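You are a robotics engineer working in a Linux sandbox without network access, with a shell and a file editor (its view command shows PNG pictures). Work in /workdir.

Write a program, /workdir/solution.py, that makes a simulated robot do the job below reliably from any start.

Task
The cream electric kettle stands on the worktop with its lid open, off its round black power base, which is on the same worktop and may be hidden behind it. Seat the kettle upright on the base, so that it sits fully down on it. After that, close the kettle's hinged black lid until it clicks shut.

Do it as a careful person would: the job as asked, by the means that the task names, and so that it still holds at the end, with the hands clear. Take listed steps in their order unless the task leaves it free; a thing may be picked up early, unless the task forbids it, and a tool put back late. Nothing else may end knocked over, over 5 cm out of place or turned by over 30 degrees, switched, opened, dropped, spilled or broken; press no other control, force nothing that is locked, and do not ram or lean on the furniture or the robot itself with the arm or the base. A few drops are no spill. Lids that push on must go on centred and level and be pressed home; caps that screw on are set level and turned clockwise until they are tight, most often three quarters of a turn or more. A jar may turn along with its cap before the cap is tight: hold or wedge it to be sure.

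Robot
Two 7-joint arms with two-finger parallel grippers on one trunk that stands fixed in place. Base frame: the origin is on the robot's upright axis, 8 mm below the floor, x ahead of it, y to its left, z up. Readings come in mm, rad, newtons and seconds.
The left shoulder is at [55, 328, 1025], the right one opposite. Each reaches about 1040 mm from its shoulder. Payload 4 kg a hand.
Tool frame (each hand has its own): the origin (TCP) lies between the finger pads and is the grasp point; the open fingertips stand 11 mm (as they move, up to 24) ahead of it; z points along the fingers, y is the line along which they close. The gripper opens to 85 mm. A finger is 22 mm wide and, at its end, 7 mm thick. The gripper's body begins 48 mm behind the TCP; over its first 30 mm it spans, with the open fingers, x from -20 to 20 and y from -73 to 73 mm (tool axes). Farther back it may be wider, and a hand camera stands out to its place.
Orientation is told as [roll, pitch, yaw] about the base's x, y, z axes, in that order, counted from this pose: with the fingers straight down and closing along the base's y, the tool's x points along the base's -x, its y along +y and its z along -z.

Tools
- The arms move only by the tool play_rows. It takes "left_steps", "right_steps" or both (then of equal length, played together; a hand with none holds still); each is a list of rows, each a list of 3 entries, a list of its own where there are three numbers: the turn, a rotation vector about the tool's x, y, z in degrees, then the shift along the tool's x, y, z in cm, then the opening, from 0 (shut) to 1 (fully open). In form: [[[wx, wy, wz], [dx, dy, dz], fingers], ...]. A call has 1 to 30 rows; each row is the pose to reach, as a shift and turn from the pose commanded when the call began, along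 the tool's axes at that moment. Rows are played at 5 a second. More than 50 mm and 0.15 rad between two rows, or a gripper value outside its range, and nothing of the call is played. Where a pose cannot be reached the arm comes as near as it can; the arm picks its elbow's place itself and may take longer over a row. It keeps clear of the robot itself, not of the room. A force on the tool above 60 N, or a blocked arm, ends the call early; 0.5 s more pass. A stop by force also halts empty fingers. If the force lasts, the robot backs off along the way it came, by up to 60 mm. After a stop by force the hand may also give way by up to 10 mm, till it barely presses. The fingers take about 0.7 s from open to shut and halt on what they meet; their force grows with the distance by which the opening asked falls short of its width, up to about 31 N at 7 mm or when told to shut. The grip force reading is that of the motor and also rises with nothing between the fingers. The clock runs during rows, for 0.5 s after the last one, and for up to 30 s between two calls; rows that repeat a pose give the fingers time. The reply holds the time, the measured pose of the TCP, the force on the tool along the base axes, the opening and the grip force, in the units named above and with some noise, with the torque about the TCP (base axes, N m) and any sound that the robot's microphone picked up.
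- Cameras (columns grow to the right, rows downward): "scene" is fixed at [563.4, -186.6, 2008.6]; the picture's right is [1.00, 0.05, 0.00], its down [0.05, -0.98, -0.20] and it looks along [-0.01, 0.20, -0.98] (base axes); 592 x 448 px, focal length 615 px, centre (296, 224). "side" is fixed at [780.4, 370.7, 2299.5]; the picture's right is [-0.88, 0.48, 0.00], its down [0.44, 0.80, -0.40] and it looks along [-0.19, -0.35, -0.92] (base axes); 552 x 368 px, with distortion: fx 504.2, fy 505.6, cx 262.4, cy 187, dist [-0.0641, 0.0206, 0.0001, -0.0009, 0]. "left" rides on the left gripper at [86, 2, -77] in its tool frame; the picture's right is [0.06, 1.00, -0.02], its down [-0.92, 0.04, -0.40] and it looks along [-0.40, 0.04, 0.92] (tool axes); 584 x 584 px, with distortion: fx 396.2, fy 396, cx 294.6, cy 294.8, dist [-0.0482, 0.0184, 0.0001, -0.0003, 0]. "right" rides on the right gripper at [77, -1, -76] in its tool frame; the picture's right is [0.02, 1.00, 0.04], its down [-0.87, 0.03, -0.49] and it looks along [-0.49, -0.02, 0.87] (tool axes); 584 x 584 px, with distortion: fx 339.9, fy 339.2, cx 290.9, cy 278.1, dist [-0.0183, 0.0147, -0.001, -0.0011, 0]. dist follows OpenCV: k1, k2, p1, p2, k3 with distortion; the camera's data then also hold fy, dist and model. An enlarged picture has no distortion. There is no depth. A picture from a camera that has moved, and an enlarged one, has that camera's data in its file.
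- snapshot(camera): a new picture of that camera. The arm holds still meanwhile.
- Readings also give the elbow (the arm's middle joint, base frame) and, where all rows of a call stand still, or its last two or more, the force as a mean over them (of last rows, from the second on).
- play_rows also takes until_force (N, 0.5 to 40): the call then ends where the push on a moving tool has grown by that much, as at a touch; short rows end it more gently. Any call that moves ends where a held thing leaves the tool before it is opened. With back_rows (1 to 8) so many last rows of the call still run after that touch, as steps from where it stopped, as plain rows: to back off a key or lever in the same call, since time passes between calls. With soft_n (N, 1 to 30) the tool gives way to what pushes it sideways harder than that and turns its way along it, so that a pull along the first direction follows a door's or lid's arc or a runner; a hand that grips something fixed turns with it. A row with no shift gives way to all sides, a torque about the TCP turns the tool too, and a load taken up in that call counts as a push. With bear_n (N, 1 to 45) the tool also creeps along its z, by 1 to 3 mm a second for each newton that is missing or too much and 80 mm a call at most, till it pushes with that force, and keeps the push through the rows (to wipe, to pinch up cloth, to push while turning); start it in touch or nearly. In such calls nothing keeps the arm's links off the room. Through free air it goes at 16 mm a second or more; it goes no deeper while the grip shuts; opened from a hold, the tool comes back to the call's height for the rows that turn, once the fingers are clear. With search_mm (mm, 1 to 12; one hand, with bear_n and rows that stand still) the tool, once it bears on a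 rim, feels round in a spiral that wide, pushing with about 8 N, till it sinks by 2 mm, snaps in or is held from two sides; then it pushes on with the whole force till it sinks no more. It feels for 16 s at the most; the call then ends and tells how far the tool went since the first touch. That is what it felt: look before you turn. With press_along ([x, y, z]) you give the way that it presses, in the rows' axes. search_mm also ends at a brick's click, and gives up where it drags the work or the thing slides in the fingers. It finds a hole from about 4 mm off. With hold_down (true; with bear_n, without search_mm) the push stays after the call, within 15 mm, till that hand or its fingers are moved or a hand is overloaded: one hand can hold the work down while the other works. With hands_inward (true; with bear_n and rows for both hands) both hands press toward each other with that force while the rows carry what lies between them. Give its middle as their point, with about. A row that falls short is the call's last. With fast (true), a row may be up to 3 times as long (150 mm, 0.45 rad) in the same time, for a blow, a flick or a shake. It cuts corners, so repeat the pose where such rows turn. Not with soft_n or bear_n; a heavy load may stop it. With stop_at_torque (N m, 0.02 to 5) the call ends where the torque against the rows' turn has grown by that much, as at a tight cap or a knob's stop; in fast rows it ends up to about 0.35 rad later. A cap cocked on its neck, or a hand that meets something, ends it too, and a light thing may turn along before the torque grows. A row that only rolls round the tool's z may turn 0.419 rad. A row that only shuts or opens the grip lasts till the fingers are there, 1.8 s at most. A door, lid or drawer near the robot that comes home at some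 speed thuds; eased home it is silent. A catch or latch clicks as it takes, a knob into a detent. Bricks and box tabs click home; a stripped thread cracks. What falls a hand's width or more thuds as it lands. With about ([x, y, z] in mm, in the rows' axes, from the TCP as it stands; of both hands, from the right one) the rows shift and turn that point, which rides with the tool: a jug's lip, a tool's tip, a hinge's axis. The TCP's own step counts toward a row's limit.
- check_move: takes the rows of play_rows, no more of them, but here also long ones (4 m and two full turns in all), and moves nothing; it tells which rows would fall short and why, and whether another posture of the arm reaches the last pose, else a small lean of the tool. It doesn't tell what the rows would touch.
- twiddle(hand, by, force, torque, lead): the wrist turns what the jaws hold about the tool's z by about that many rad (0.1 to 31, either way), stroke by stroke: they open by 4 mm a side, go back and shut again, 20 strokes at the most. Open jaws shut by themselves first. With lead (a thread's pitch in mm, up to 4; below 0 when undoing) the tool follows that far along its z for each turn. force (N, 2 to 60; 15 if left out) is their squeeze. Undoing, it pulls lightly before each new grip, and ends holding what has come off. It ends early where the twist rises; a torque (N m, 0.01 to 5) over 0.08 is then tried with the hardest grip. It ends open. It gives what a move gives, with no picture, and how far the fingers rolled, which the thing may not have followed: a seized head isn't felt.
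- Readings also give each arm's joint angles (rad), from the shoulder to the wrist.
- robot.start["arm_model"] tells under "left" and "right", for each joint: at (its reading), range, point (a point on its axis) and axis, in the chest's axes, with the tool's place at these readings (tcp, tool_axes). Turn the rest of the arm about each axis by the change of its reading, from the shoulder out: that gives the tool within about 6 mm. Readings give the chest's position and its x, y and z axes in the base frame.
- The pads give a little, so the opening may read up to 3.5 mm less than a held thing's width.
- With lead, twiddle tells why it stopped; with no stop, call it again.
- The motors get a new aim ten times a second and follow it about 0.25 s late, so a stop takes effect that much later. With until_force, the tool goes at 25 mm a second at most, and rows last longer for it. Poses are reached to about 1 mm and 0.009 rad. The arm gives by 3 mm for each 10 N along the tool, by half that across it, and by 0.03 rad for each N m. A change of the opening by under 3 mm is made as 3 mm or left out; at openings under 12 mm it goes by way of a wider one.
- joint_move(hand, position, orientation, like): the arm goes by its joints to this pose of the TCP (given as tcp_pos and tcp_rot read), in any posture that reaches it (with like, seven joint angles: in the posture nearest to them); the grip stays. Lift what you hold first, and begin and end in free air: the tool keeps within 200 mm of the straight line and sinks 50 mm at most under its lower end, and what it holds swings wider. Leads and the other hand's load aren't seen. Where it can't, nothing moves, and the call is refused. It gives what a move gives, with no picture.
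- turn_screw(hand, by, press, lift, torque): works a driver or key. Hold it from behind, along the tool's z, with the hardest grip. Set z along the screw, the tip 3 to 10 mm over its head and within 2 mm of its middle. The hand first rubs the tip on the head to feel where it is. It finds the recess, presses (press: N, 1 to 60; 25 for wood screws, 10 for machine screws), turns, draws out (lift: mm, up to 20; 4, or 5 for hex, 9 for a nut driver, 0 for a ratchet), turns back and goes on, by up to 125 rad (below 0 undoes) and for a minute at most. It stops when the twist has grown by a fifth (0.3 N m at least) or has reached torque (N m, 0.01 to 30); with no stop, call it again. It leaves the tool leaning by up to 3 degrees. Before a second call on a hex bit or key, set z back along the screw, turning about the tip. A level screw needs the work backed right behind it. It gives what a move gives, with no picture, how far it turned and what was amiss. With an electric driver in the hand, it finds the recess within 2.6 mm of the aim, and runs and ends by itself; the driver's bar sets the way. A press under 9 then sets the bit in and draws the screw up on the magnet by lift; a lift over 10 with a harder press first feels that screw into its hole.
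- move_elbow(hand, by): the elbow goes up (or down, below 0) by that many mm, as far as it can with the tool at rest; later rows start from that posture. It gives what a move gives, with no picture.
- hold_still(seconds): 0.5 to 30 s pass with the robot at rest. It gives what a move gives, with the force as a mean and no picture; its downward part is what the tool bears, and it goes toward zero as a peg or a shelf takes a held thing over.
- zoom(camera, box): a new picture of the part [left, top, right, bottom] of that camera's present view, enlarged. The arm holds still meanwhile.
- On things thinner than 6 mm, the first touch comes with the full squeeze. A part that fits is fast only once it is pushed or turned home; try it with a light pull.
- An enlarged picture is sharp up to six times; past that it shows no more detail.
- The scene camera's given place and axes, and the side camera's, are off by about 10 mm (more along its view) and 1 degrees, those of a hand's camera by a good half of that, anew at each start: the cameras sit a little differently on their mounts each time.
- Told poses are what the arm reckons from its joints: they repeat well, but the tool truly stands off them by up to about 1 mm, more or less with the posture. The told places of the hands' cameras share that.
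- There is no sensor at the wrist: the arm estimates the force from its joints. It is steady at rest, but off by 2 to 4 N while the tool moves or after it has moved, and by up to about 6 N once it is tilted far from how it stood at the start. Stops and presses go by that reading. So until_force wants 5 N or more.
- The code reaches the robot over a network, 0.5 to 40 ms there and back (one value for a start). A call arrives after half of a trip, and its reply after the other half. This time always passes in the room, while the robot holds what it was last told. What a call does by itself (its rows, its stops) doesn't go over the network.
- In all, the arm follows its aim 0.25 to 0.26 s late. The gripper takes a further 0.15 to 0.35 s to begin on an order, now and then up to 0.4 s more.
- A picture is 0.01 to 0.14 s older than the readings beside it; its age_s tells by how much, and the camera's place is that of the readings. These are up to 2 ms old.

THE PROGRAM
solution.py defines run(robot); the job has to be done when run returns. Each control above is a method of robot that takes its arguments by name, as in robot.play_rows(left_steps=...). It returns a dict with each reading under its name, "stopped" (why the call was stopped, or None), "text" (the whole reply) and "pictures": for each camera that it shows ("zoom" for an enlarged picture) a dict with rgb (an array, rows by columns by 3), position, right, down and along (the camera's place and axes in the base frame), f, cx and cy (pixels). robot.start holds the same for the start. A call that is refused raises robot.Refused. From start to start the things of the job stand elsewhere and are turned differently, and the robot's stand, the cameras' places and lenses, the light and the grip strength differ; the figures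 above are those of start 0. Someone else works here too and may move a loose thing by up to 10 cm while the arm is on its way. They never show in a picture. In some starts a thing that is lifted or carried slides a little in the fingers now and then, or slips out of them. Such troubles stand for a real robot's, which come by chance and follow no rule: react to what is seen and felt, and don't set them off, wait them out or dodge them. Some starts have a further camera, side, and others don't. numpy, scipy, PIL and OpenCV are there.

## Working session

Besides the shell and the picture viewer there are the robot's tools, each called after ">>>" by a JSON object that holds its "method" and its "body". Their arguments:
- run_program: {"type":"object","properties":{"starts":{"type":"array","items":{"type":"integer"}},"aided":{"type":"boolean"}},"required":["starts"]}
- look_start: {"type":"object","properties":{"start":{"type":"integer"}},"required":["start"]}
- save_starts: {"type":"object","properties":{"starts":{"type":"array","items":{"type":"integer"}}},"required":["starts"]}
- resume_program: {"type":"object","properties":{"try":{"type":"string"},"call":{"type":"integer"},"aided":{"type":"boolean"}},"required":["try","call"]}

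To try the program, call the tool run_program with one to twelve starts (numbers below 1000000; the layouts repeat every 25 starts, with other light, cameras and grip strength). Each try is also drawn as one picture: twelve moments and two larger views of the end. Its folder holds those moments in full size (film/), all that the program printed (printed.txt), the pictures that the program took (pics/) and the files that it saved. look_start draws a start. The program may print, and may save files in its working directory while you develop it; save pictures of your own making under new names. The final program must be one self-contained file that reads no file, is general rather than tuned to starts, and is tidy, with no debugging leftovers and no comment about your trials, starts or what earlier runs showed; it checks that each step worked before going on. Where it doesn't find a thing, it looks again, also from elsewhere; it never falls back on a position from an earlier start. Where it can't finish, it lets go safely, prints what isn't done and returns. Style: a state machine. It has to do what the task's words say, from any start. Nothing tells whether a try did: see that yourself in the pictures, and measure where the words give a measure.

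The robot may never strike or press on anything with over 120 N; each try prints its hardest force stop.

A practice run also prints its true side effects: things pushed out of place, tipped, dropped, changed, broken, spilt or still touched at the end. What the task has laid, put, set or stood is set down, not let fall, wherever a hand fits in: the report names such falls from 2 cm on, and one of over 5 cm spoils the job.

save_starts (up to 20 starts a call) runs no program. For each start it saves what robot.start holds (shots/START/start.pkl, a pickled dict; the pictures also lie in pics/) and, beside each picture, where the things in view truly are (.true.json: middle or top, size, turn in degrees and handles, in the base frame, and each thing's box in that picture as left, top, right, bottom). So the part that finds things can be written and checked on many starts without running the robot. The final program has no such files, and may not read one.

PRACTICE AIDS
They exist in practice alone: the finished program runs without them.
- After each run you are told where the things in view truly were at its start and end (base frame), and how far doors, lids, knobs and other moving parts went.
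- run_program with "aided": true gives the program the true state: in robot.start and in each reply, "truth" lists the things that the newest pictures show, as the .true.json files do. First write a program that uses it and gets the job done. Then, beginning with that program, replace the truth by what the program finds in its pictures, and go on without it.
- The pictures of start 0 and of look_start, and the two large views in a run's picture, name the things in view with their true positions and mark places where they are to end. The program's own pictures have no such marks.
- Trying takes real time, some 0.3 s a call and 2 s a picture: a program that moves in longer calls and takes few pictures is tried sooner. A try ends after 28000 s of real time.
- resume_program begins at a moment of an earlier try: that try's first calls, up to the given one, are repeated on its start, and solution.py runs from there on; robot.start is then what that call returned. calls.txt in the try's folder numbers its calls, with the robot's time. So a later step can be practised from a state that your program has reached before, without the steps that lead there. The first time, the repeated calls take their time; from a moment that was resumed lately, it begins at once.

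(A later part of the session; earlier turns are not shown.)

```bash
cd /workdir && awk '/^RELEASE/{f=1} f' runs/013_start13/log.txt | sed -E 's/ +/ /g; s/ERR.*byaw/byaw/; s/play //; s/\[ /[/g; s/stopped in row ([0-9]+) \([a-z ]+\): (.{30}).*/STOP\1 \2/' | cut -c1-150 | head -90
```

```text
RELEASE
 left 177.1 [574.8, 147.9, 1098.5] F [0.2, -2.0, -0.5] w 38.8 0.0 [1. 0.6 0.1 2.1 -1.3 -1.4 -1.3] 
 left 178.4 [577.0, 143.7, 1097.5] F [1.4, -2.8, -1.3] w 38.8 0.1 [1. 0.6 0.1 2.1 -1.3 -1.4 -1.2] 
 left 179.9 [577.0, 143.7, 1097.6] F [1.1, -2.7, -1.6] w 49.9 0.0 [1. 0.6 0.1 2.1 -1.3 -1.4 -1.2] 
 left 184.7 [482.5, 111.3, 1097.1] F [0.3, -3.1, -0.4] w 49.9 0.0 [1.2 0.5 0.1 2.2 -1.5 -1.5 -1.2] 
 look 11 True x1 [(401, 441), (500, 619), (214, 261)] 0.6s byaw 98.0 [891. 67.]
CLEAR_CORD
 left 187.0 [482.7, 111.4, 1097.0] F [0.3, -3.0, -0.3] w 34.1 0.1 [1.2 0.5 0.1 2.2 -1.5 -1.5 -1.2] 
 look 12 True x1 [(434, 472), (261, 367), (158, 183)] 0.6s byaw 98.0 [891. 67.]
 look 13 True x1 [(388, 425), (238, 336), (155, 180)] 0.5s byaw 98.0 [891. 67.]
 look 14 True x1 [(336, 375), (228, 328), (144, 181)] 0.6s byaw 98.0 [891. 67.]
 left 226.5 [858.6, 117.2, 970.7] F [0.5, -2.4, 0.9] w 33.5 0.1 [0.1 0.9 0. 1. 2.5 -0.6 -0.3] 
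 look 15 True x1 [(333, 382), (243, 352), (138, 162)] 0.6s byaw 98.0 [891. 67.]
 left 229.4 [873.9, 87.1, 970.7] F [-0.8, 1.2, 3.2] w 34.1 0.1 [0.2 0.9 0.1 0.9 2.5 -0.6 -0.4] 
 look 16 False x2 [(307, 380), (164, 325), (107, 144)] 12.0s byaw 105.0 [911. 41.]
 look 17 False x2 [(344, 392), (151, 322), (119, 160)] 12.5s byaw 105.0 [912. 40.]
 look 18 False x2 [(303, 377), (194, 372), (99, 144)] 13.1s byaw 105.0 [912. 40.]
Setback in clear_cord: kettle or base was not found
RECOVER
SURVEY
 look 19 True x2 [(446, 509), (363, 520), (207, 263)] 8.1s byaw -165.0 [912. 40.]
 look 20 True x1 [(438, 494), (599, 734), (244, 292)] 0.6s byaw -165.0 [912. 40.]
 look 21 True x1 [(475, 523), (537, 671), (215, 246)] 0.6s byaw -165.0 [912. 40.]
 PLAN cord 124 42 0.52
CLEAR_CORD
 left 373.6 [399.9, 209.2, 1259.2] F [0.3, -2.6, -0.2] w 34.1 0.0 [0.2 -0.6 -0. 2.1 2.8 -0.6 2.3] 
Setback in clear_cord: the left arm has no free way
RECOVER
SURVEY
 look 22 True x1 [(456, 509), (379, 505), (230, 265)] 0.6s byaw -165.0 [912. 40.]
 look 23 True x1 [(443, 494), (598, 736), (252, 292)] 0.6s byaw -165.0 [912. 40.]
 look 24 True x1 [(479, 523), (547, 670), (215, 247)] 0.6s byaw -165.0 [912. 40.]
 PLAN cord 136 45 0.62
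CLEAR_CORD
 left 482.7 [399.9, 209.9, 1260.4] F [0.0, -2.8, -0.3] w 34.1 0.1 [0.2 -0.6 0. 2.1 2.8 -0.6 2.3] 
 look 25 True x1 [(416, 470), (265, 379), (161, 198)] 0.6s byaw 105.0 [912. 40.]
 look 26 True x1 [(403, 457), (254, 366), (149, 186)] 0.5s byaw 105.0 [912. 40.]
 look 27 True x1 [(317, 384), (235, 351), (164, 194)] 0.6s byaw 105.0 [912. 40.]
 left 537.8 [863.9, 89.2, 969.8] F [1.1, -2.0, -0.3] w 34.1 0.2 [0.1 1. 0. 0.9 2.4 -0.7 -0.5] 
 look 28 True x1 [(315, 374), (246, 363), (144, 162)] 0.5s byaw 105.0 [912. 40.]
 left 540.6 [887.6, 65.4, 969.3] F [-0.1, -1.6, -0.4] w 34.1 0.1 [0.2 1.1 0.1 0.7 2.5 -0.8 -0.6] 
 look 29 True x1 [(252, 331), (232, 351), (142, 166)] 0.5s byaw 105.0 [912. 40.]
 left 543.1 [887.5, 65.6, 969.2] F [-0.5, -1.5, -0.6] w 2.5 34.5 [0.2 1.1 0.1 0.7 2.5 -0.8 -0.6] 
 look 30 True x1 [(266, 333), (237, 349), (147, 168)] 0.5s byaw 105.0 [912. 40.]
 left 545.0 [879.9, 73.9, 974.6] F [-0.2, -2.4, -0.4] w 2.5 34.1 [0.2 1. 0.1 0.7 2.5 -0.8 -0.6] 
 look 31 True x1 [(279, 350), (237, 352), (151, 169)] 0.5s byaw 103.0 [914. 42.]
 left 549.8 [844.0, 141.3, 974.8] F [5.1, -2.1, -0.4] w 2.5 33.8 [0. 0.9 -0. 1. 2.4 -0.7 -0.4] STOP14 the force on the tool changed 
 look 32 True x2 [(365, 419), (281, 432), (124, 166)] 7.0s byaw 83.0 [893. 73.]
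 left 558.7 [843.6, 149.2, 966.8] F [7.0, -1.7, 0.8] w 2.5 34.6 [0. 0.9 -0. 1. 2.4 -0.7 -0.4] STOP5 the force on the tool changed 
 look 33 True x1 [(384, 421), (331, 449), (143, 163)] 0.5s byaw 83.0 [892. 75.]
 left 561.7 [844.6, 148.9, 968.9] F [0.4, -2.4, -0.1] w 14.3 0.1 [0. 0.9 -0. 1. 2.4 -0.7 -0.4] 
 look 34 True x1 [(368, 410), (331, 444), (143, 163)] 0.5s byaw 82.0 [891. 76.]
 left 565.1 [819.2, 181.8, 1004.8] F [25.7, -2.6, -2.2] w 15.5 5.3 [-0. 0.8 -0. 1.1 2.4 -0.8 -0.3] 
 look 35 True x2 [(353, 423), (309, 474), (120, 162)] 7.2s byaw 66.0 [871. 114.]
 join left 573.5 [826.3, 226.5, 1053.8] F [27.8, -5.5, -1.5] w 15.2 9.1 [-0. 0.7 0. 1.1 2.4 -0.8 -0.3] stopped (left hand): the force on the tool pass
 join left 575.1 [832.3, 221.8, 1073.9] F [14.5, -6.0, -5.6] w 14.9 3.6 [-0. 0.7 0. 1. 2.4 -0.8 -0.4] stopped (left hand): the arm was blocked; the co
Setback in clear_cord: the left arm was stopped on its way
RECOVER
 join left 576.3 [824.0, 220.0, 1045.4] F [19.5, -6.3, -10.0] w 16.1 8.0 [-0. 0.8 0.1 1.1 2.3 -0.9 -0.5] stopped (left hand): the force on the tool pa
 join left 577.8 [830.2, 217.0, 1080.5] F [19.7, -5.8, -6.6] w 15.5 6.2 [-0. 0.7 0.1 1. 2.3 -0.9 -0.5] stopped (left hand): the arm was blocked; the c
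Setback in recover: the left arm was stopped on its way
RECOVER
 join left 579.0 [823.2, 216.8, 1048.5] F [21.1, -6.0, -8.6] w 15.5 9.0 [-0. 0.8 0.1 1. 2.3 -0.9 -0.6] stopped (left hand): the force on the tool pass
 join left 580.6 [830.5, 213.6, 1078.6] F [14.6, -4.5, -4.9] w 14.3 6.4 [-0. 0.8 0.1 1. 2.3 -0.9 -0.6] stopped (left hand): the arm was blocked; the c
Setback in recover: the left arm was stopped on its way
RECOVER
 join left 581.8 [822.6, 216.2, 1045.1] F [23.0, -7.5, -8.8] w 15.5 10.4 [-0. 0.8 0.1 1. 2.2 -0.9 -0.6] stopped (left hand): the force on the tool pas
 join left 583.4 [830.2, 214.1, 1080.8] F [19.1, -3.4, -3.0] w 15.5 6.7 [-0. 0.8 0.1 1. 2.2 -1. -0.7] stopped (left hand): the arm was blocked; the co
Setback in recover: the left arm was stopped on its way
RECOVER
 join left 584.6 [823.3, 215.7, 1043.9] F [22.0, -7.7, -9.1] w 15.2 10.7 [-0.1 0.8 0.1 1. 2.2 -0.9 -0.7] stopped (left hand): the force on the tool pa
 join left 586.2 [830.1, 213.2, 1078.5] F [16.2, -5.6, -5.2] w 15.2 6.4 [-0. 0.8 0.1 1. 2.2 -1. -0.8] stopped (left hand): the arm was blocked; the co
Setback in recover: the left arm was stopped on its way
GIVE_UP
 join left 587.5 [825.4, 223.2, 1039.4] F [24.6, -7.3, -6.4] w 15.5 12.2 [-0.1 0.8 0.1 1.1 2.1 -0.9 -0.8] stopped (left hand): the force on the tool p
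 join left 589.0 [832.6, 217.1, 1084.5] F [18.7, -5.6, -3.2] w 15.5 7.0 [-0.1 0.8 0.1 1. 2.1 -1. -0.8] stopped (left hand): the arm was blocked; the c
Setback in give_up: the left arm was stopped on its way
GIVE_UP
 join left 590.3 [825.6, 216.6, 1053.8] F [21.1, -7.5, -8.3] w 15.5 9.9 [-0.1 0.8 0.1 1. 2.1 -1. -0.9] stopped (left hand): the force on the tool pass
 join left 591.8 [831.3, 213.4, 1086.6] F [19.3, -5.2, -8.1] w 15.5 8.7 [-0.1 0.8 0.1 1. 2.1 -1. -0.8] stopped (left hand): the arm was blocked; the c
Setback in give_up: the left arm was stopped on its way
GIVE_UP
 join left 593.1 [825.4, 217.3, 1039.8] F [20.8, -7.7, -8.7] w 15.5 9.5 [-0.1 0.8 0.1 1.1 2.1 -0.9 -0.9] stopped (left hand): the force on the tool pa
 join left 594.7 [831.8, 214.0, 1075.7] F [11.7, -4.0, -9.7] w 15.2 7.0 [-0.1 0.8 0.1 1. 2. -1. -0.9] stopped (left hand): the arm was blocked; the co
Setback in give_up: the left arm was stopped on its way
Not done: the kettle is not seated on its base.
Not done: the lid has not clicked shut.
```

```bash
cd /workdir && ls && wc -l src/*.py && cat src/a_head.py src/b_shape.py
```

```text
dev
lg.sh
mk.sh
mont.py
pics
pr.sh
runs
shots
solution.py
src
start0
tab.py
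   76 src/a_head.py
  103 src/b_shape.py
  169 src/c_arm.py
  337 src/d_sight.py
  235 src/e_plan.py
  363 src/f_job.py
 1283 total
"""Seat the electric kettle on its power base, then click its lid shut.

The kettle and the base are found by fitting their outlines to the pictures of
all cameras.  The kettle is carried by the top bar of its handle with one finger
through the loop, which holds it level.  Lengths are in mm, angles in degrees
(joint angles in rad), places in the robot's base frame.
"""
import itertools
from collections import namedtuple

import cv2
import numpy as np
from scipy.linalg import block_diag
from scipy.ndimage import gaussian_filter1d, map_coordinates, maximum_filter
from scipy.spatial import ConvexHull
from scipy.spatial.transform import Rotation

UP = np.array([0.0, 0.0, 1.0])


class Setback(Exception):
    """A step did not work out."""


# ---------------------------------------------------------------- geometry

def unit(v):
    return v / np.maximum(np.linalg.norm(v, axis=-1, keepdims=True), 1e-9)


def wrap(angle):
    return (angle + 180.0) % 360.0 - 180.0


def frame(place=(0, 0, 0), yaw=0.0, pitch=0.0, roll=0.0):
    """A 4 x 4 pose."""
    pose = np.eye(4)
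    pose[:3, :3] = Rotation.from_euler("ZYX", [yaw, pitch, roll], degrees=True).as_matrix()
    pose[:3, 3] = place
    return pose


def angles(pose):
    """Yaw, pitch and roll of a pose."""
    return Rotation.from_matrix(pose[:3, :3]).as_euler("ZYX", degrees=True)


def apply(pose, points):
    return np.asarray(points, float) @ pose[:3, :3].T + pose[:3, 3]


def shifted(pose, by):
    return frame(by) @ pose


def between(a, b, share):
    turn = angles(a) + share * wrap(angles(b) - angles(a))
    return frame(a[:3, 3] + share * (b[:3, 3] - a[:3, 3]), *turn)


def apart(a, b):
    """Distance and angle between two poses."""
    turn = Rotation.from_matrix(a[:3, :3].T @ b[:3, :3]).magnitude()
    return np.linalg.norm(a[:3, 3] - b[:3, 3]), np.degrees(turn)


def steps(a, b, length, angle):
    """How many steps of at most that length and angle lead from a to b."""
    distance, turn = apart(a, b)
    return max(1, int(np.ceil(max(distance / length, turn / angle))))


def lean(pose):
    return np.degrees(np.arccos(np.clip(pose[2, 2], -1.0, 1.0)))


# ------------------------------------------------------------------ shapes

# The kettle's frame has its origin in the middle of the foot and x toward the handle.
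# The lid's frame has its origin in the hinge.  Profiles list (radius, height).
BASE_PROFILE = [(89.7, 1.5), (90, 22.5)]
FOOT_PROFILE = [(77.8, 2), (77.8, 15)]
BODY_PROFILE = [(78.5, 16.5), (77.3, 40), (73, 90), (68, 140), (59.5, 195.8)]
MOUTH_PROFILE = [(58.5, 195.5), (58.5, 196.3)]
LID_PROFILE = [(53.2, -6), (59, -1.2), (57.8, 2.2), (45.7, 5.7), (20, 9)]
KNOB_PROFILE = [(11.2, 19.5), (11.2, 25.5), (8.5, 27.5)]
HANDLE_LINE = [(60, 177.5, 11.5), (84.5, 180, 11.8), (102.5, 179.7, 11.8), (115, 171, 11.8), (121.2, 158, 11.6),
               (124, 115, 11.1), (126.4, 71, 10.6), (122, 56.7, 10.6), (111, 46.5, 10.7),
               (72.5, 35.8, 11)]  # x, z, half thickness
HANDLE_WIDTH = 22.2
HINGE = (61.6, 0.0, 199.0)
LID_MIDDLE, LID_FRONT, KNOB_MIDDLE = -61.3, -102.3, -75.0
SWITCH_BEARING, SWITCH_BOX = -60.0, [(96.7, 125.6), (-12.4, 12.4), (21, 24)]
SPOUT = [(-88, 9, 201), (-88, 9, 194), (-34, 51, 198), (-34, 51, 190), (-65, 12, 160)]

TOP_BAR, TOE = np.array([87.0, 0.0, 179.5]), np.array([-77.0, 0.0, 0.0])
LID_OPEN, LID_RESTING = 82.0, 3.0
SEAT_HEIGHT, RIM_HEIGHT = 16.2, 24.0

BASE, KETTLE, LID = range(3)
DARK, VAGUE, PALE = -1, 0, 1

Layout = namedtuple("Layout", "base kettle lid")  # the base's place, the kettle's pose, the lid's angle


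def frames(layout):
    """The poses of base, kettle and lid."""
    return np.array([frame(layout.base), layout.kettle, layout.kettle @ frame(HINGE, pitch=layout.lid)])


def lathe(profile, x=0.0, sides=48):
    turn = np.linspace(0, 2 * np.pi, sides, endpoint=False)
    return np.vstack([np.column_stack([x + r * np.cos(turn), r * np.sin(turn), np.full(sides, z)])
                      for r, z in profile])


def handle_pieces():
    line = np.array([(x, 0, z) for x, z, _ in HANDLE_LINE], float)
    along = unit(np.diff(line, axis=0))
    across = np.cross(unit(np.vstack([along[:1], along]) + np.vstack([along, along[-1:]])), (0, 1, 0))
    circle = lathe([(1, 0)], sides=16)
    rings = [middle + circle[:, :1] * half * out + circle * (0, HANDLE_WIDTH / 2, 0)
             for middle, out, (_, _, half) in zip(line, across, HANDLE_LINE)]
    return [np.vstack(pair) for pair in zip(rings, rings[1:])]


class Shapes:
    """Base, kettle and lid as convex pieces, each with an owner and a shade."""

    def __init__(self):
        switch = apply(frame(yaw=SWITCH_BEARING), list(itertools.product(*SWITCH_BOX)))
        pieces = [(BASE, DARK, lathe(BASE_PROFILE)),
                  (KETTLE, DARK, lathe(FOOT_PROFILE)),
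                  (KETTLE, PALE, lathe(BODY_PROFILE)),
                  (KETTLE, PALE, lathe(MOUTH_PROFILE)),
                  (KETTLE, VAGUE, np.vstack([SPOUT, np.multiply(SPOUT, (1, -1, 1))])),
                  (KETTLE, DARK, switch),
                  *[(KETTLE, DARK, piece) for piece in handle_pieces()],
                  (LID, DARK, np.maximum(lathe(LID_PROFILE, LID_MIDDLE), (LID_FRONT, -np.inf, -np.inf))),
                  (LID, DARK, lathe(KNOB_PROFILE, KNOB_MIDDLE, 16))]
        owners, shades, corners = zip(*pieces)
        faces = [np.unique(ConvexHull(points).equations.round(4), axis=0) for points in corners]
        self.owner, self.shade = np.array(owners), np.array(shades)
        self.corners, self.faces = np.vstack(corners), faces
        self.piece = np.repeat(np.arange(len(pieces)), [len(points) for points in corners])

    def placed(self, layout):
        """All corners in the base frame."""
        corners = np.empty_like(self.corners)
        for owner, pose in enumerate(frames(layout)):
            own = self.owner[self.piece] == owner
            corners[own] = apply(pose, self.corners[own])
        return corners

    def first_hit(self, layout, owners, eye, rays):
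        """For each ray, the piece that it meets first and how far along; infinity where none."""
        poses = frames(layout)
        hits = np.full((len(self.faces), len(rays)), np.inf)
        for piece in np.flatnonzero(np.isin(self.owner, owners)):
            pose, faces = poses[self.owner[piece]], self.faces[piece]
            normals = faces[:, :3] @ pose[:3, :3].T
            slope = normals @ rays.T + 1e-12
            along = -(normals @ (eye - pose[:3, 3]) + faces[:, 3])[:, None] / slope
            enter = np.where(slope < 0, along, 0.0).max(axis=0)
            leave = np.where(slope > 0, along, np.inf).min(axis=0)
            hits[piece] = np.where(enter < leave, enter, np.inf)
        return hits.argmin(axis=0), hits.min(axis=0)


def kettle_balls(layout):
    """Balls (x, y, z, radius) that fill the kettle."""
    body = np.array([(0, 0, 40, 82), (0, 0, 80, 76), (0, 0, 120, 72), (0, 0, 160, 72), (-72, 0, 188, 26)]
                    + [(x, 0, z, 18) for x, z, _ in HANDLE_LINE], float)
    lid = np.array([(x, y, 4, 22) for x in (-28, -61, -94) for y in (-40, 0, 40)] + [(KNOB_MIDDLE, 0, 20, 14)])
    for balls, pose in zip((body, lid), frames(layout)[KETTLE:]):
        balls[:, :3] = apply(pose, balls[:, :3])
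    return np.vstack([body, lid])
```

```bash
cd /workdir && cat src/f_job.py
```

```text
# --------------------------------------------------------------- the states

BAR_WIDTHS, CORD_WIDTHS = (17.0, 37.0), (1.2, 12.0)
PLAIN_CORD, FAINT_CORD = 0.35, 0.2
MOST_CLEARINGS, MOST_SETBACKS, MOST_STATES = 5, 7, 150


class Job:
    """Each state is a method that acts, checks the result and returns the next state."""

    def __init__(self, robot):
        self.arms = [Arm(robot, side) for side in ("left", "right")]
        self.sight = Sight(robot, self.arms)
        self.planner = Planner(self.arms, self.sight)
        self.move = None      # the move for which a hand is at the handle
        self.grip = None      # that hand's pose in the kettle's frame, while it holds it
        self.cord = None      # a cord that lies across the seat
        self.legs = self.misfits = self.clearings = 0
        self.untouched = True
        self.clicked = False

    # What the states share.

    @property
    def layout(self):
        return self.sight.layout

    @property
    def seated(self):
        if self.layout is None:
            return False
        off = self.layout.kettle[:3, 3] - self.layout.base - SEAT_HEIGHT * UP
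        return np.hypot(*off[:2]) < 7.5 and abs(off[2]) < 3.0 and lean(self.layout.kettle) < 1.8

    @property
    def shut(self):
        return self.layout is not None and self.layout.lid < (8.0 if self.clicked else 0.0)

    def look(self, kettle=None):
        """Look at the things; where they are not found, look again from elsewhere with an idle hand."""
        expected = self.layout if kettle is None else self.layout._replace(kettle=kettle)
        idle = [arm for arm in self.arms if apart(arm.aim, lookout(arm))[0] < 140]
        for number in (3, 1, None):
            if self.sight.look(expected, self.untouched):
                return
            for arm in idle if number else ():
                self.travel(arm, lookout(arm, number))
        raise Setback("kettle or base was not found")

    def travel(self, arm, goal):
        if steps(arm.aim, goal, 3, 2) > 1:
            for pose, joints in self.planner.route(arm, goal):
                arm.hop(pose, joints)

    def unmoved(self, before):
        """Look, and tell whether the kettle is still where it was."""
        self.look()
        return steps(before, self.layout.kettle, 12, 6) == 1

    def close_in(self, arm, goal):
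        """Take a hand near the kettle, watching it; tell whether it stayed in place."""
        kettle = self.layout.kettle
        for other in self.arms:
            if other is not arm:
                self.travel(other, lookout(other))
        for pose, joints in self.planner.route(arm, goal):
            arm.hop(pose, joints)
            if apart(pose, goal)[0] < 200 and not self.unmoved(kettle):
                return False
        return True

    def go_for(self, move):
        """Take the move's hand to just before the handle; give the next state."""
        move.arm.grip(HOOK_OPENING)
        if not self.close_in(move.arm, backed(entry(self.layout.kettle, move), STANDOFF)):
            return self.decide
        self.move = move
        return self.grasp

    def lid_stroke(self, strokes):
        """Choose an arm and a stroke for the lid, and shut that hand."""
        stroke = self.planner.stroke(strokes, self.layout)
        if stroke is None:
            raise Setback("the lid is out of reach")
        stroke[0].grip(0)
        return stroke

    def bring(self, kettle, pace, **options):
        """Move the held kettle to this pose, then see how it lies in the hand."""
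        arm = self.move.arm
        done = arm.glide(kettle @ self.grip, pace, np.linalg.inv(self.grip), **options)
        if arm.width < BAR_WIDTHS[0]:
            self.grip = None
            raise Setback("the kettle slipped out of the hand")
        self.look(arm.pose @ np.linalg.inv(self.grip))
        self.grip = np.linalg.inv(self.layout.kettle) @ arm.aim
        if steps(self.grip, self.move.grip, 24, 26) > 1:
            raise Setback("the kettle slid too far in the hand")
        return done

    def let_go(self):
        """Open the hand and draw it out of the handle."""
        move, grip, arm = self.move, self.grip, self.move.arm
        self.move = self.grip = None
        if arm.opening < LOOSE_OPENING:
            arm.grip(LOOSE_OPENING)
        if grip is not None:
            arm.glide(entry(arm.aim @ np.linalg.inv(grip), move), 8)
            arm.grip(HOOK_OPENING)
        if not arm.glide(backed(arm.aim, STANDOFF), 10, until_force=14):
            raise Setback("the hand caught on its way out of the handle")
        arm.swing(0)

    def set_down(self):
        """Stand the held kettle on the worktop, clear of the base."""
        arm, base, about = self.move.arm, self.layout.base, np.linalg.inv(self.grip)
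        rest = upright(arm.aim @ about, base[2])
        if np.linalg.norm(rest[:3, 3] - base) < 215:
            rest[:2, 3] = base[:2] + 215 * unit(self.sight.first.kettle[:2, 3] - base[:2])
            for kettle in (arm.aim @ about, rest):
                arm.glide(upright(kettle, base[2] + CARRY_LIFT) @ self.grip, 10, about)
        arm.glide(shifted(rest, -UP) @ self.grip, 4, about, until_force=20)

    def withdraw(self):
        """Leave the kettle standing and take both hands clear."""
        if self.grip is not None:
            self.set_down()
        if self.move:
            self.let_go()
        for arm in self.arms:
            try:
                self.travel(arm, lookout(arm))
            except Setback:
                self.rear_up(arm)

    def rear_up(self, arm):
        """From any posture: raise the whole arm, then turn its wrist to face the worktop."""
        raised = arm.joints
        raised[1] = min(raised[1], 0.0)
        for goal in (raised, arm.posture(lookout(arm))):
            count = int(np.ceil(np.abs(goal - arm.joints).max() / 1.1 - 0.05))
            for joints in np.linspace(arm.joints, goal, count + 1)[1:]:
                arm.hop(arm.forward(joints)[0], joints)

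    # The states.

    def unfold(self):
        """Turn each wrist over, out at the side, so that the hand faces the worktop."""
        for arm in self.arms:
            if arm.aim[0, 3] > 380:
                arm.glide(shifted(arm.aim, (370 - arm.aim[0, 3], 0, 0)), 25)
            arm.grip(HOOK_OPENING)
            self.rear_up(arm)
        return self.survey

    def survey(self):
        """Look from three pairs of places, which also shows how the cameras sit."""
        seen = []
        for number in (0, 1, 2, 3, 0, 1):
            for arm in self.arms:
                self.travel(arm, lookout(arm, number))
            if self.sight.look(self.layout, self.untouched):
                seen.append(self.sight.last_views)
            if len(seen) == 3:
                cord = self.sight.cord(sum(seen, []))
                self.cord = cord if cord.plainness > (FAINT_CORD if self.misfits else PLAIN_CORD) else None
                return self.decide
        raise Setback("kettle or base was not found")

    def decide(self):
        if not self.seated:
            return self.clear_cord if self.cord and self.clearings < MOST_CLEARINGS else self.approach
        if self.layout.lid > 45:
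            return self.tip_lid
        return self.finish if self.shut else self.press_lid

    def clear_cord(self):
        """Pinch the cord that lies across the seat, and lay it down beside the base."""
        self.clearings += 1
        stroke = self.planner.stroke(cord_strokes(self.layout.base, self.cord), self.layout)
        if stroke is None:
            return self.make_room
        arm, (above, down, under, *away) = stroke
        arm.grip(CORD_OPENING)
        if self.close_in(arm, above):
            arm.glide(down, 8, until_force=8)
            self.look()
            arm.glide(under, 5, until_force=8)
            self.look()
            arm.grip(0)
            self.look()
            if CORD_WIDTHS[0] < arm.width < CORD_WIDTHS[1]:
                for pose in away:
                    arm.glide(pose, 6, until_force=10)
                    self.look()
            arm.grip(14)
            self.look()
            arm.glide(backed(arm.aim, 60), 8)
            self.look()
        self.withdraw()
        return self.survey

    def make_room(self):
        """Go for a turn of the kettle that lets a hand past it to the cord."""
        strokes = cord_strokes(self.layout.base, self.cord)
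        aside = frame(self.planner.turning_place() + ASIDE, 180)
        stroke = self.planner.stroke(strokes, self.layout._replace(kettle=aside))
        if stroke is None:
            self.cord = None
            raise Setback("the cord on the base is out of reach")
        arm, poses = stroke
        return self.go_for(self.planner.next_move(np.vstack([arm.balls(arm.posture(pose)) for pose in poses])))

    def approach(self):
        return self.go_for(self.planner.next_move())

    def grasp(self):
        arm = self.move.arm
        for gap in (45, 0):
            kettle = self.layout.kettle
            if not arm.glide(backed(entry(kettle, self.move), gap), until_force=12):
                raise Setback("the hand met something on its way into the handle")
            if not self.unmoved(kettle):
                return self.release
        self.untouched = False
        arm.grip(LOOSE_OPENING)
        cocked = self.layout.kettle @ self.move.grip
        if arm.posture(cocked) is not None:
            arm.glide(cocked, 8)
        arm.grip(0)
        if not BAR_WIDTHS[0] < arm.width < BAR_WIDTHS[1]:
            raise Setback("the fingers missed the handle")
        self.grip, self.legs = np.linalg.inv(self.layout.kettle) @ arm.aim, 0
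        return self.lift

    def lift(self):
        """Level the kettle just above where it stood, where it cannot tilt far while the grip beds in."""
        arm, height = self.move.arm, self.layout.kettle[2, 3] + FIRST_LIFT
        for _ in range(9):
            level = upright(self.layout.kettle, height)
            if arm.posture(level @ self.grip) is None:
                # The wrist is at its stop; veering about the foot's front edge frees it.
                level = level @ frame(TOE, 10 * arm.sign) @ frame(-TOE)
            self.bring(level, 4)
            if lean(self.layout.kettle) < 1.8:
                return self.carry
        raise Setback("the grip does not hold the kettle level")

    def carry(self):
        """One leg of the way: level and high enough first, then on toward the goal."""
        base, kettle, _ = self.layout
        if self.move.onto_base:
            self.follow_base()
        height = base[2] + (CARRY_LIFT if self.move.onto_base or np.hypot(*(kettle[:2, 3] - base[:2])) < 190
                            else TURN_LIFT)
        here, hover = upright(kettle, height), upright(self.move.goal, height)
        self.legs += 1
        tolerance = 2.0 + 0.2 * self.legs if self.move.onto_base else 12.0
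        if steps(kettle, hover, tolerance, tolerance) == 1:
            return self.lower
        if self.legs > 14:
            raise Setback("the kettle could not be brought over its place")
        sunk = height - kettle[2, 3] - TOE[0] * np.sin(np.radians(lean(kettle)))
        if sunk > (7 if self.move.onto_base else TURN_LIFT):
            self.bring(here, 6)
            return self.carry
        if steps(here, hover, RUN_IN + 20, 10) > 1:
            hover = upright(gate(self.move), height)
        elif self.move.onto_base:
            self.move.arm.swing(self.move.swing)
        if not self.bring(between(here, hover, 1 / steps(here, hover, 120, 60)), 12):
            raise Setback("the arm was stopped while it carried the kettle")
        return self.carry

    def follow_base(self):
        """Keep the move's goal on the base; plan the landing anew if that has been moved."""
        move, seat = self.move, self.layout.base + SEAT_HEIGHT * UP
        if np.linalg.norm(seat - move.goal[:3, 3]) > 10:
            move = self.planner.best(self.layout.kettle, self.planner.landings(move._replace(worth=40.0)))
            if move is None:
                raise Setback("the base was moved out of this grip's reach")
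        self.move = move._replace(goal=frame(seat, angles(move.goal)[0]))

    def lower(self):
        self.bring(shifted(self.move.goal, -1.5 * UP), 4, until_force=20)
        off = self.layout.kettle[:3, 3] - self.layout.base - SEAT_HEIGHT * UP
        if not self.move.onto_base or (np.hypot(*off[:2]) < 6.0 and off[2] < 3.0):
            return self.release
        self.misfits += 1
        if self.misfits % 2 == 0:
            raise Setback("the kettle does not sit down on its base")
        return self.carry

    def release(self):
        self.let_go()
        self.look()
        return self.decide

    def tip_lid(self):
        """Push the upright lid from behind with the shut fingers, so that it swings down."""
        kettle = self.layout.kettle
        arm, (start, end) = self.lid_stroke(
            [[kettle @ frame((x, 0, 245), 180 + offset, pitch) @ frame((-15, 0, 0)) for x in (135, 25)]
             for offset in range(-90, 91, 15) for pitch in (10, 25)])
        if self.close_in(arm, start):
            arm.glide(end, 6, until_force=10)
            arm.glide(shifted(between(start, arm.aim, 0.8), 35 * UP))
            self.look()
            if self.layout.lid > 45:
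                raise Setback("the lid did not swing down")
        return self.decide

    def press_lid(self):
        """Bear down on the knob with the side of the shut fingers, harder each time, till it clicks."""
        def over(lid, height, yaw, pitch):
            knob = apply(frames(self.layout._replace(lid=lid))[LID], (KNOB_MIDDLE, 0, KNOB_PROFILE[-1][1]))
            return frame(knob + height * UP, yaw, pitch) @ frame((-8, 0, 11))

        arm, (start, end) = self.lid_stroke(
            [[over(self.layout.lid, 35, yaw, pitch), over(0, -4, yaw, pitch)]
             for yaw in range(-90, 46, 15) for pitch in (5, 15, 25)])
        if self.close_in(arm, start):
            arm.glide(end, 4, until_force=12)
            for force in (10, 16, 24, 33, 44):
                if arm.clicked:
                    break
                down = TOOL_AXES @ arm.aim[:3, :3].T @ -UP
                arm.follow([arm.aim] * 12, bear_n=force, press_along=down.tolist())
            self.clicked = arm.clicked
            arm.glide(start)
            self.look()
            if not self.shut:
                raise Setback("the lid did not click shut")
        return self.decide

    def finish(self):
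        self.withdraw()
        self.look()
        return None if self.seated and self.shut else self.decide

    def recover(self):
        self.withdraw()
        return self.survey

    def give_up(self):
        self.withdraw()


def run(robot):
    job = Job(robot)
    state, setbacks = job.unfold, 0
    for count in itertools.count():
        if state is None or setbacks > MOST_SETBACKS + 2:
            break
        if setbacks >= MOST_SETBACKS or count >= MOST_STATES:
            state = job.give_up
        try:
            state = state()
        except (Setback, robot.Refused) as trouble:
            print("Setback in %s: %s" % (state.__name__, trouble))
            state, setbacks = job.recover, setbacks + 1
    print("The kettle is seated on its base." if job.seated else "Not done: the kettle is not seated on its base.")
    print("The lid is shut." if job.shut else "Not done: the lid has not clicked shut.")
```

```bash
cd /workdir && cat src/e_plan.py
```

```text
# ---------------------------------------------------------------- planning

HOOK_OPENING, LOOSE_OPENING, CORD_OPENING = 50.0, 39.0, 34.0
STANDOFF = 100.0
FIRST_LIFT, TURN_LIFT, CARRY_LIFT = 12.0, 15.0, RIM_HEIGHT + 13.0
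RUN_IN = 90.0
ASIDE = (-15.0, -30.0, 0.0)  # how far the kettle may be put aside to let a hand reach the base
SHOULDER_STRENGTH = 36.3  # N m
# Poses of the left hand (place, yaw, pitch, roll) that overlook the worktop; it waits in the first.
LOOKOUTS = [((430, 270, 1290), -42, 20, 0), ((430, 320, 1220), -60, 24, 70),
            ((400, 210, 1260), -22, 27, -70), ((470, 210, 1400), -38, 35, 0)]

# Angles between fingers and bar at which the hand fits, and how well each holds.
HOOKS = {70: 38, 82: 35, 94: 27, 104: 20, 110: 8}
# The kettle's weight would cock the jaws on the bar, so they are shut already cocked by as much.
COCKED = frame(TOP_BAR, pitch=11) @ frame(-TOP_BAR)

# A way to move the kettle: the hand's pose in its frame, where it ends, and the elbow's swing there.
Move = namedtuple("Move", "worth arm grip goal swing onto_base")


def lookout(arm, number=0):
    place, yaw, pitch, roll = LOOKOUTS[number]
    return frame(np.multiply(place, (1, arm.sign, 1)), yaw * arm.sign, pitch, roll * arm.sign)


def hook(offset):
    """The hand on the handle's top bar, in the kettle's frame, jaws closing vertically.

    At offset 0 the fingers would point along the bar; the camera is on the outer side.
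    """
    bar = TOP_BAR + (0.3 * max(0.0, abs(offset) - 90), 0, 0)
    return frame(bar, 180 + offset, 0, -90 * np.sign(offset)) @ frame((-5, 0, 0))


def entry(kettle, move):
    """The hand's pose in the handle before it is cocked."""
    return kettle @ np.linalg.inv(COCKED) @ move.grip


def gate(move):
    """Where the kettle has ended its turn and the elbow swings aside; the goal, if it need not."""
    toward = unit((move.goal[:3, 3] - move.arm.shoulder) * (1, 1, 0))
    return shifted(move.goal, -RUN_IN * toward) if move.swing else move.goal


def backed(pose, by):
    return pose @ frame((-by, 0, 0))


def upright(pose, height):
    return frame((*pose[:2, 3], height), angles(pose)[0])


def ball_gap(a, b):
    return np.min(np.linalg.norm(a[:, None, :3] - b[:, :3], axis=2) - a[:, 3:] - b[:, 3])


def cord_strokes(base, cord):
    """Rows of hand poses that scoop a cord up from the seat and lay it beside the base."""
    seat = frame(base, cord.bearing)
    to_wall, near_side = np.sign(seat[0, 1]), np.sign(seat[1, 0])
    before, beyond = np.minimum(cord.distance + near_side * np.array([20, -15]), 64)
    beside = 122 - 7 * near_side, 20 * to_wall
    # Places of the lower pad's tip, each with the hand's opening.
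    way = [(before, 0, 80, CORD_OPENING), (before, 0, 23, CORD_OPENING), (beyond, 0, 23, CORD_OPENING),
           (beyond, 0, 40, 0), (*beside, 36, 0), (*beside, 14, 0)]
    strokes = []
    for slant, pitch, flip in itertools.product(range(-40, 41, 10), (28, 36, 44), (0, 180)):
        yaw = cord.bearing + 90 * (1 + near_side) + slant
        roll = flip + 90 + np.degrees(np.arctan(np.tan(np.radians(slant)) * np.sin(np.radians(pitch))))
        strokes.append([frame(apply(seat, tip), yaw, pitch, roll)
                        @ frame((-FINGER_LENGTH, opening / (-2 if flip else 2), 0)) for *tip, opening in way])
    return strokes


class Planner:
    """Chooses grips and ways that the arms can manage without meeting anything."""

    def __init__(self, arms, sight):
        self.arms, self.sight = arms, sight
        self.waiting = {arm: arm.balls(arm.posture(lookout(arm))) for arm in arms}

    def solids(self):
        """Boxes to keep out of: all but the lane in which kettle and base were found."""
        far, top = np.inf, self.sight.learnt[0]
        if self.sight.layout is None:
            return [((520, -far, -far), (far, far, top + 360))]
        kettle, base = self.sight.first.kettle[:3, 3], self.sight.first.base
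        back = max(base[0] + 100, self.sight.layout.base[0] + 100, kettle[0] + 350)
        return [((420, -far, -far), (base[0] - 190, far, top + 40)),
                ((420, -far, -far), (far, far, top - 20)),
                ((590, -far, -far), (far, min(kettle[1] - 185, base[1] - 150), top + 360)),
                ((base[0] - 20, base[1] + 150, -far), (far, far, top + 190)),
                ((back, -far, -far), (far, far, far))]

    def room(self, arm, joints, layout):
        """The least gap from an arm in this posture to the solids, the other arm and the layout's kettle."""
        balls = arm.balls(joints)
        others = [waiting for other, waiting in self.waiting.items() if other is not arm]
        gaps = [np.linalg.norm(balls[:, :3] - np.clip(balls[:, :3], low, high), axis=1) - balls[:, 3]
                for low, high in self.solids()]
        return min(np.min(gaps), ball_gap(balls, np.vstack(others + ([kettle_balls(layout)] if layout else []))))

    def ease(self, arm, poses, swing=0.0, layout=None):
        """How easily an arm holds all these poses, up to 40; not above 0 where it cannot."""
        least = min(40.0, *[arm.spare_reach(pose) - 6.0 for pose in poses])
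        for pose in poses:
            joints = arm.posture(pose, swing) if least > 0 else None
            if joints is None:
                return 0.0
            play = np.minimum(joints - arm.range[:, 0], arm.range[:, 1] - joints)[[0, 1, 4, 5, 6]].min()
            least = min(least, 200 * (play - 0.1), 200 * (-joints[5] - 0.1), 2 * self.room(arm, joints, layout))
        return least

    def leg(self, arm, a, b, gap):
        """Hops from a to b that keep that gap, or None."""
        count = steps(a, b, 150, 35)
        hops, before = [], arm.joints if a is arm.aim else arm.posture(a)
        for share in np.arange(1, count + 1) / count:
            pose = between(a, b, share)
            joints = arm.posture(pose)
            if joints is None or any(self.room(arm, posture, self.sight.layout) < gap
                                     for posture in np.linspace(before, joints, 8)[1:]):
                return None
            hops.append((pose, joints))
            before = joints
        return hops

    def route(self, arm, goal):
        """Hops that take an empty hand to the goal."""
        def exits(pose):
            return [[], [backed(pose, 100)], [shifted(pose, 120 * UP)], [shifted(backed(pose, 100), 220 * UP)],
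                    [shifted(pose, (-60, 90 * arm.sign, 110)), shifted(pose, (-200, 190 * arm.sign, 170))]]

        joints = arm.posture(goal)
        if joints is None:
            raise Setback("the %s arm cannot reach its goal" % arm.side)
        gap = min(28.0, *[self.room(arm, posture, self.sight.layout) for posture in (arm.joints, joints)]) - 3
        ways = [[arm.aim] + out + middle + into[::-1] + [goal]
                for out, middle, into in itertools.product(exits(arm.aim), ([], [lookout(arm)]), exits(goal))]
        for way in sorted(ways, key=lambda way: sum(apart(a, b)[0] + 30 for a, b in zip(way, way[1:]))):
            legs = list(itertools.takewhile(bool, (self.leg(arm, a, b, gap) for a, b in zip(way, way[1:]))))
            if len(legs) == len(way) - 1:
                return sum(legs, [])
        raise Setback("the %s arm has no free way" % arm.side)

    def spare_strength(self, move, kettle, swing):
        joints = move.arm.posture(kettle @ move.grip, swing)
        return 0.0 if joints is None else SHOULDER_STRENGTH - move.arm.shoulder_torque(joints, kettle[:3, 3])

    def handling(self, move, kettle):
        """The move, worth no more than taking or leaving the kettle there with its grip is easy."""
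        inside = entry(kettle, move)
        way_in = self.ease(move.arm, [inside, backed(inside, STANDOFF)], move.swing)
        cocking = self.ease(move.arm, [kettle @ move.grip], move.swing)
        if kettle is not move.goal:
            cocking = max(cocking, 5.0)  # at a pinch the kettle can be taken with the jaws level
        return move._replace(worth=min(move.worth, way_in, cocking))

    def landings(self, hold):
        """Ways for this hold to end on the base; neither handle nor switch may point at the wall."""
        found = []
        for yaw in range(105, 241, 9):
            goal = frame(self.sight.layout.base + SEAT_HEIGHT * UP, yaw)
            # Far out, the shoulder bears the kettle only with the elbow swung aside.
            for swing in (0, 30, -30, 45, -45, 60, -60):
                move = self.handling(hold._replace(goal=goal, swing=swing, onto_base=True), goal)
                strength = 22 * self.spare_strength(move, goal, swing) if move.worth > 0 else 0
                liking = 1 - abs(yaw - 180) / 700 - abs(swing) / 400
                found.append(move._replace(worth=min(move.worth, strength) * liking))
                if strength > 40:
                    break
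        return [move for move in found if move.worth > 0]

    def best(self, start, moves):
        """The most worthy of these moves whose whole way from start is free, or None."""
        for move in sorted(moves, key=lambda move: -move.worth):
            way = [between(start, gate(move), share) @ move.grip for share in np.linspace(0.2, 1, 6)]
            if (move.worth > 0 and self.ease(move.arm, way) > 0 and self.spare_strength(move, gate(move), 0) > 0
                    and all(self.ease(move.arm, way[-1:], share * move.swing) > 0 for share in (0.5, 0.75, 1))):
                return move
        return None

    def seating(self, start, holds, landings):
        picks = [self.handling(hold, start).worth for hold in holds]
        return self.best(start, [move._replace(worth=min(pick, move.worth) + 0.1 * max(pick, move.worth))
                                 for pick, moves in zip(picks, landings) if pick > 0 for move in moves])

    def next_move(self, keep_free=None):
        """Onto the base if that is easy, else a turn on the worktop that makes it so.

        With balls to keep free, always a turn, and one that takes the kettle out of them.
        """
        base, start, lid = self.sight.layout
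        holds = [Move(worth, arm, COCKED @ hook(side * offset), None, 0, False)
                 for arm in self.arms for offset, worth in HOOKS.items() for side in (1, -1)]
        landings = [self.landings(hold) for hold in holds]
        options = [self.seating(start, holds, landings) if keep_free is None else None]
        if options[0] is None or options[0].worth < 15:
            picks = [self.handling(hold, start) for hold in holds]
            shifts = [(0, 0, 0)] if keep_free is None else [(0, 0, 0), ASIDE]
            for yaw, shift in itertools.product(range(75, 226, 15), shifts):
                turned = frame(self.turning_place() + shift, yaw)
                turn = self.best(start, [self.handling(pick._replace(goal=turned), turned)
                                         for pick in picks if pick.worth > 0])
                after = turn and self.seating(turned, holds, landings)
                gap = np.inf if keep_free is None else ball_gap(keep_free, kettle_balls(Layout(base, turned, lid)))
                if after and gap > 0:
                    options.append(turn._replace(worth=0.5 * min(turn.worth, after.worth, gap) + 0.1 * after.worth))
        if not any(options):
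            raise Setback("handle or base is out of reach")
        return max(filter(None, options), key=lambda move: move.worth)

    def turning_place(self):
        """Where the kettle stood at first, unless the base has come too near."""
        base, kettle, _ = self.sight.layout
        free = np.linalg.norm(self.sight.first.kettle[:3, 3] - base) > 215
        return upright(self.sight.first.kettle if free else kettle, base[2])[:3, 3]

    def stroke(self, strokes, layout):
        """The arm and the row of hand poses that suit each other best, or None.

        Only a row's last pose may touch the layout's kettle.
        """
        def worth(option):
            arm, poses = option
            ease = min(self.ease(arm, poses[:-1], layout=layout), self.ease(arm, poses[-1:]), 30.0)
            distance, turn = apart(arm.aim, poses[0])
            return ease / (1 + distance / 2000 + turn / 1000)

        best = max(itertools.product(self.arms, strokes), key=worth)
        return best if worth(best) > 0 else None
```

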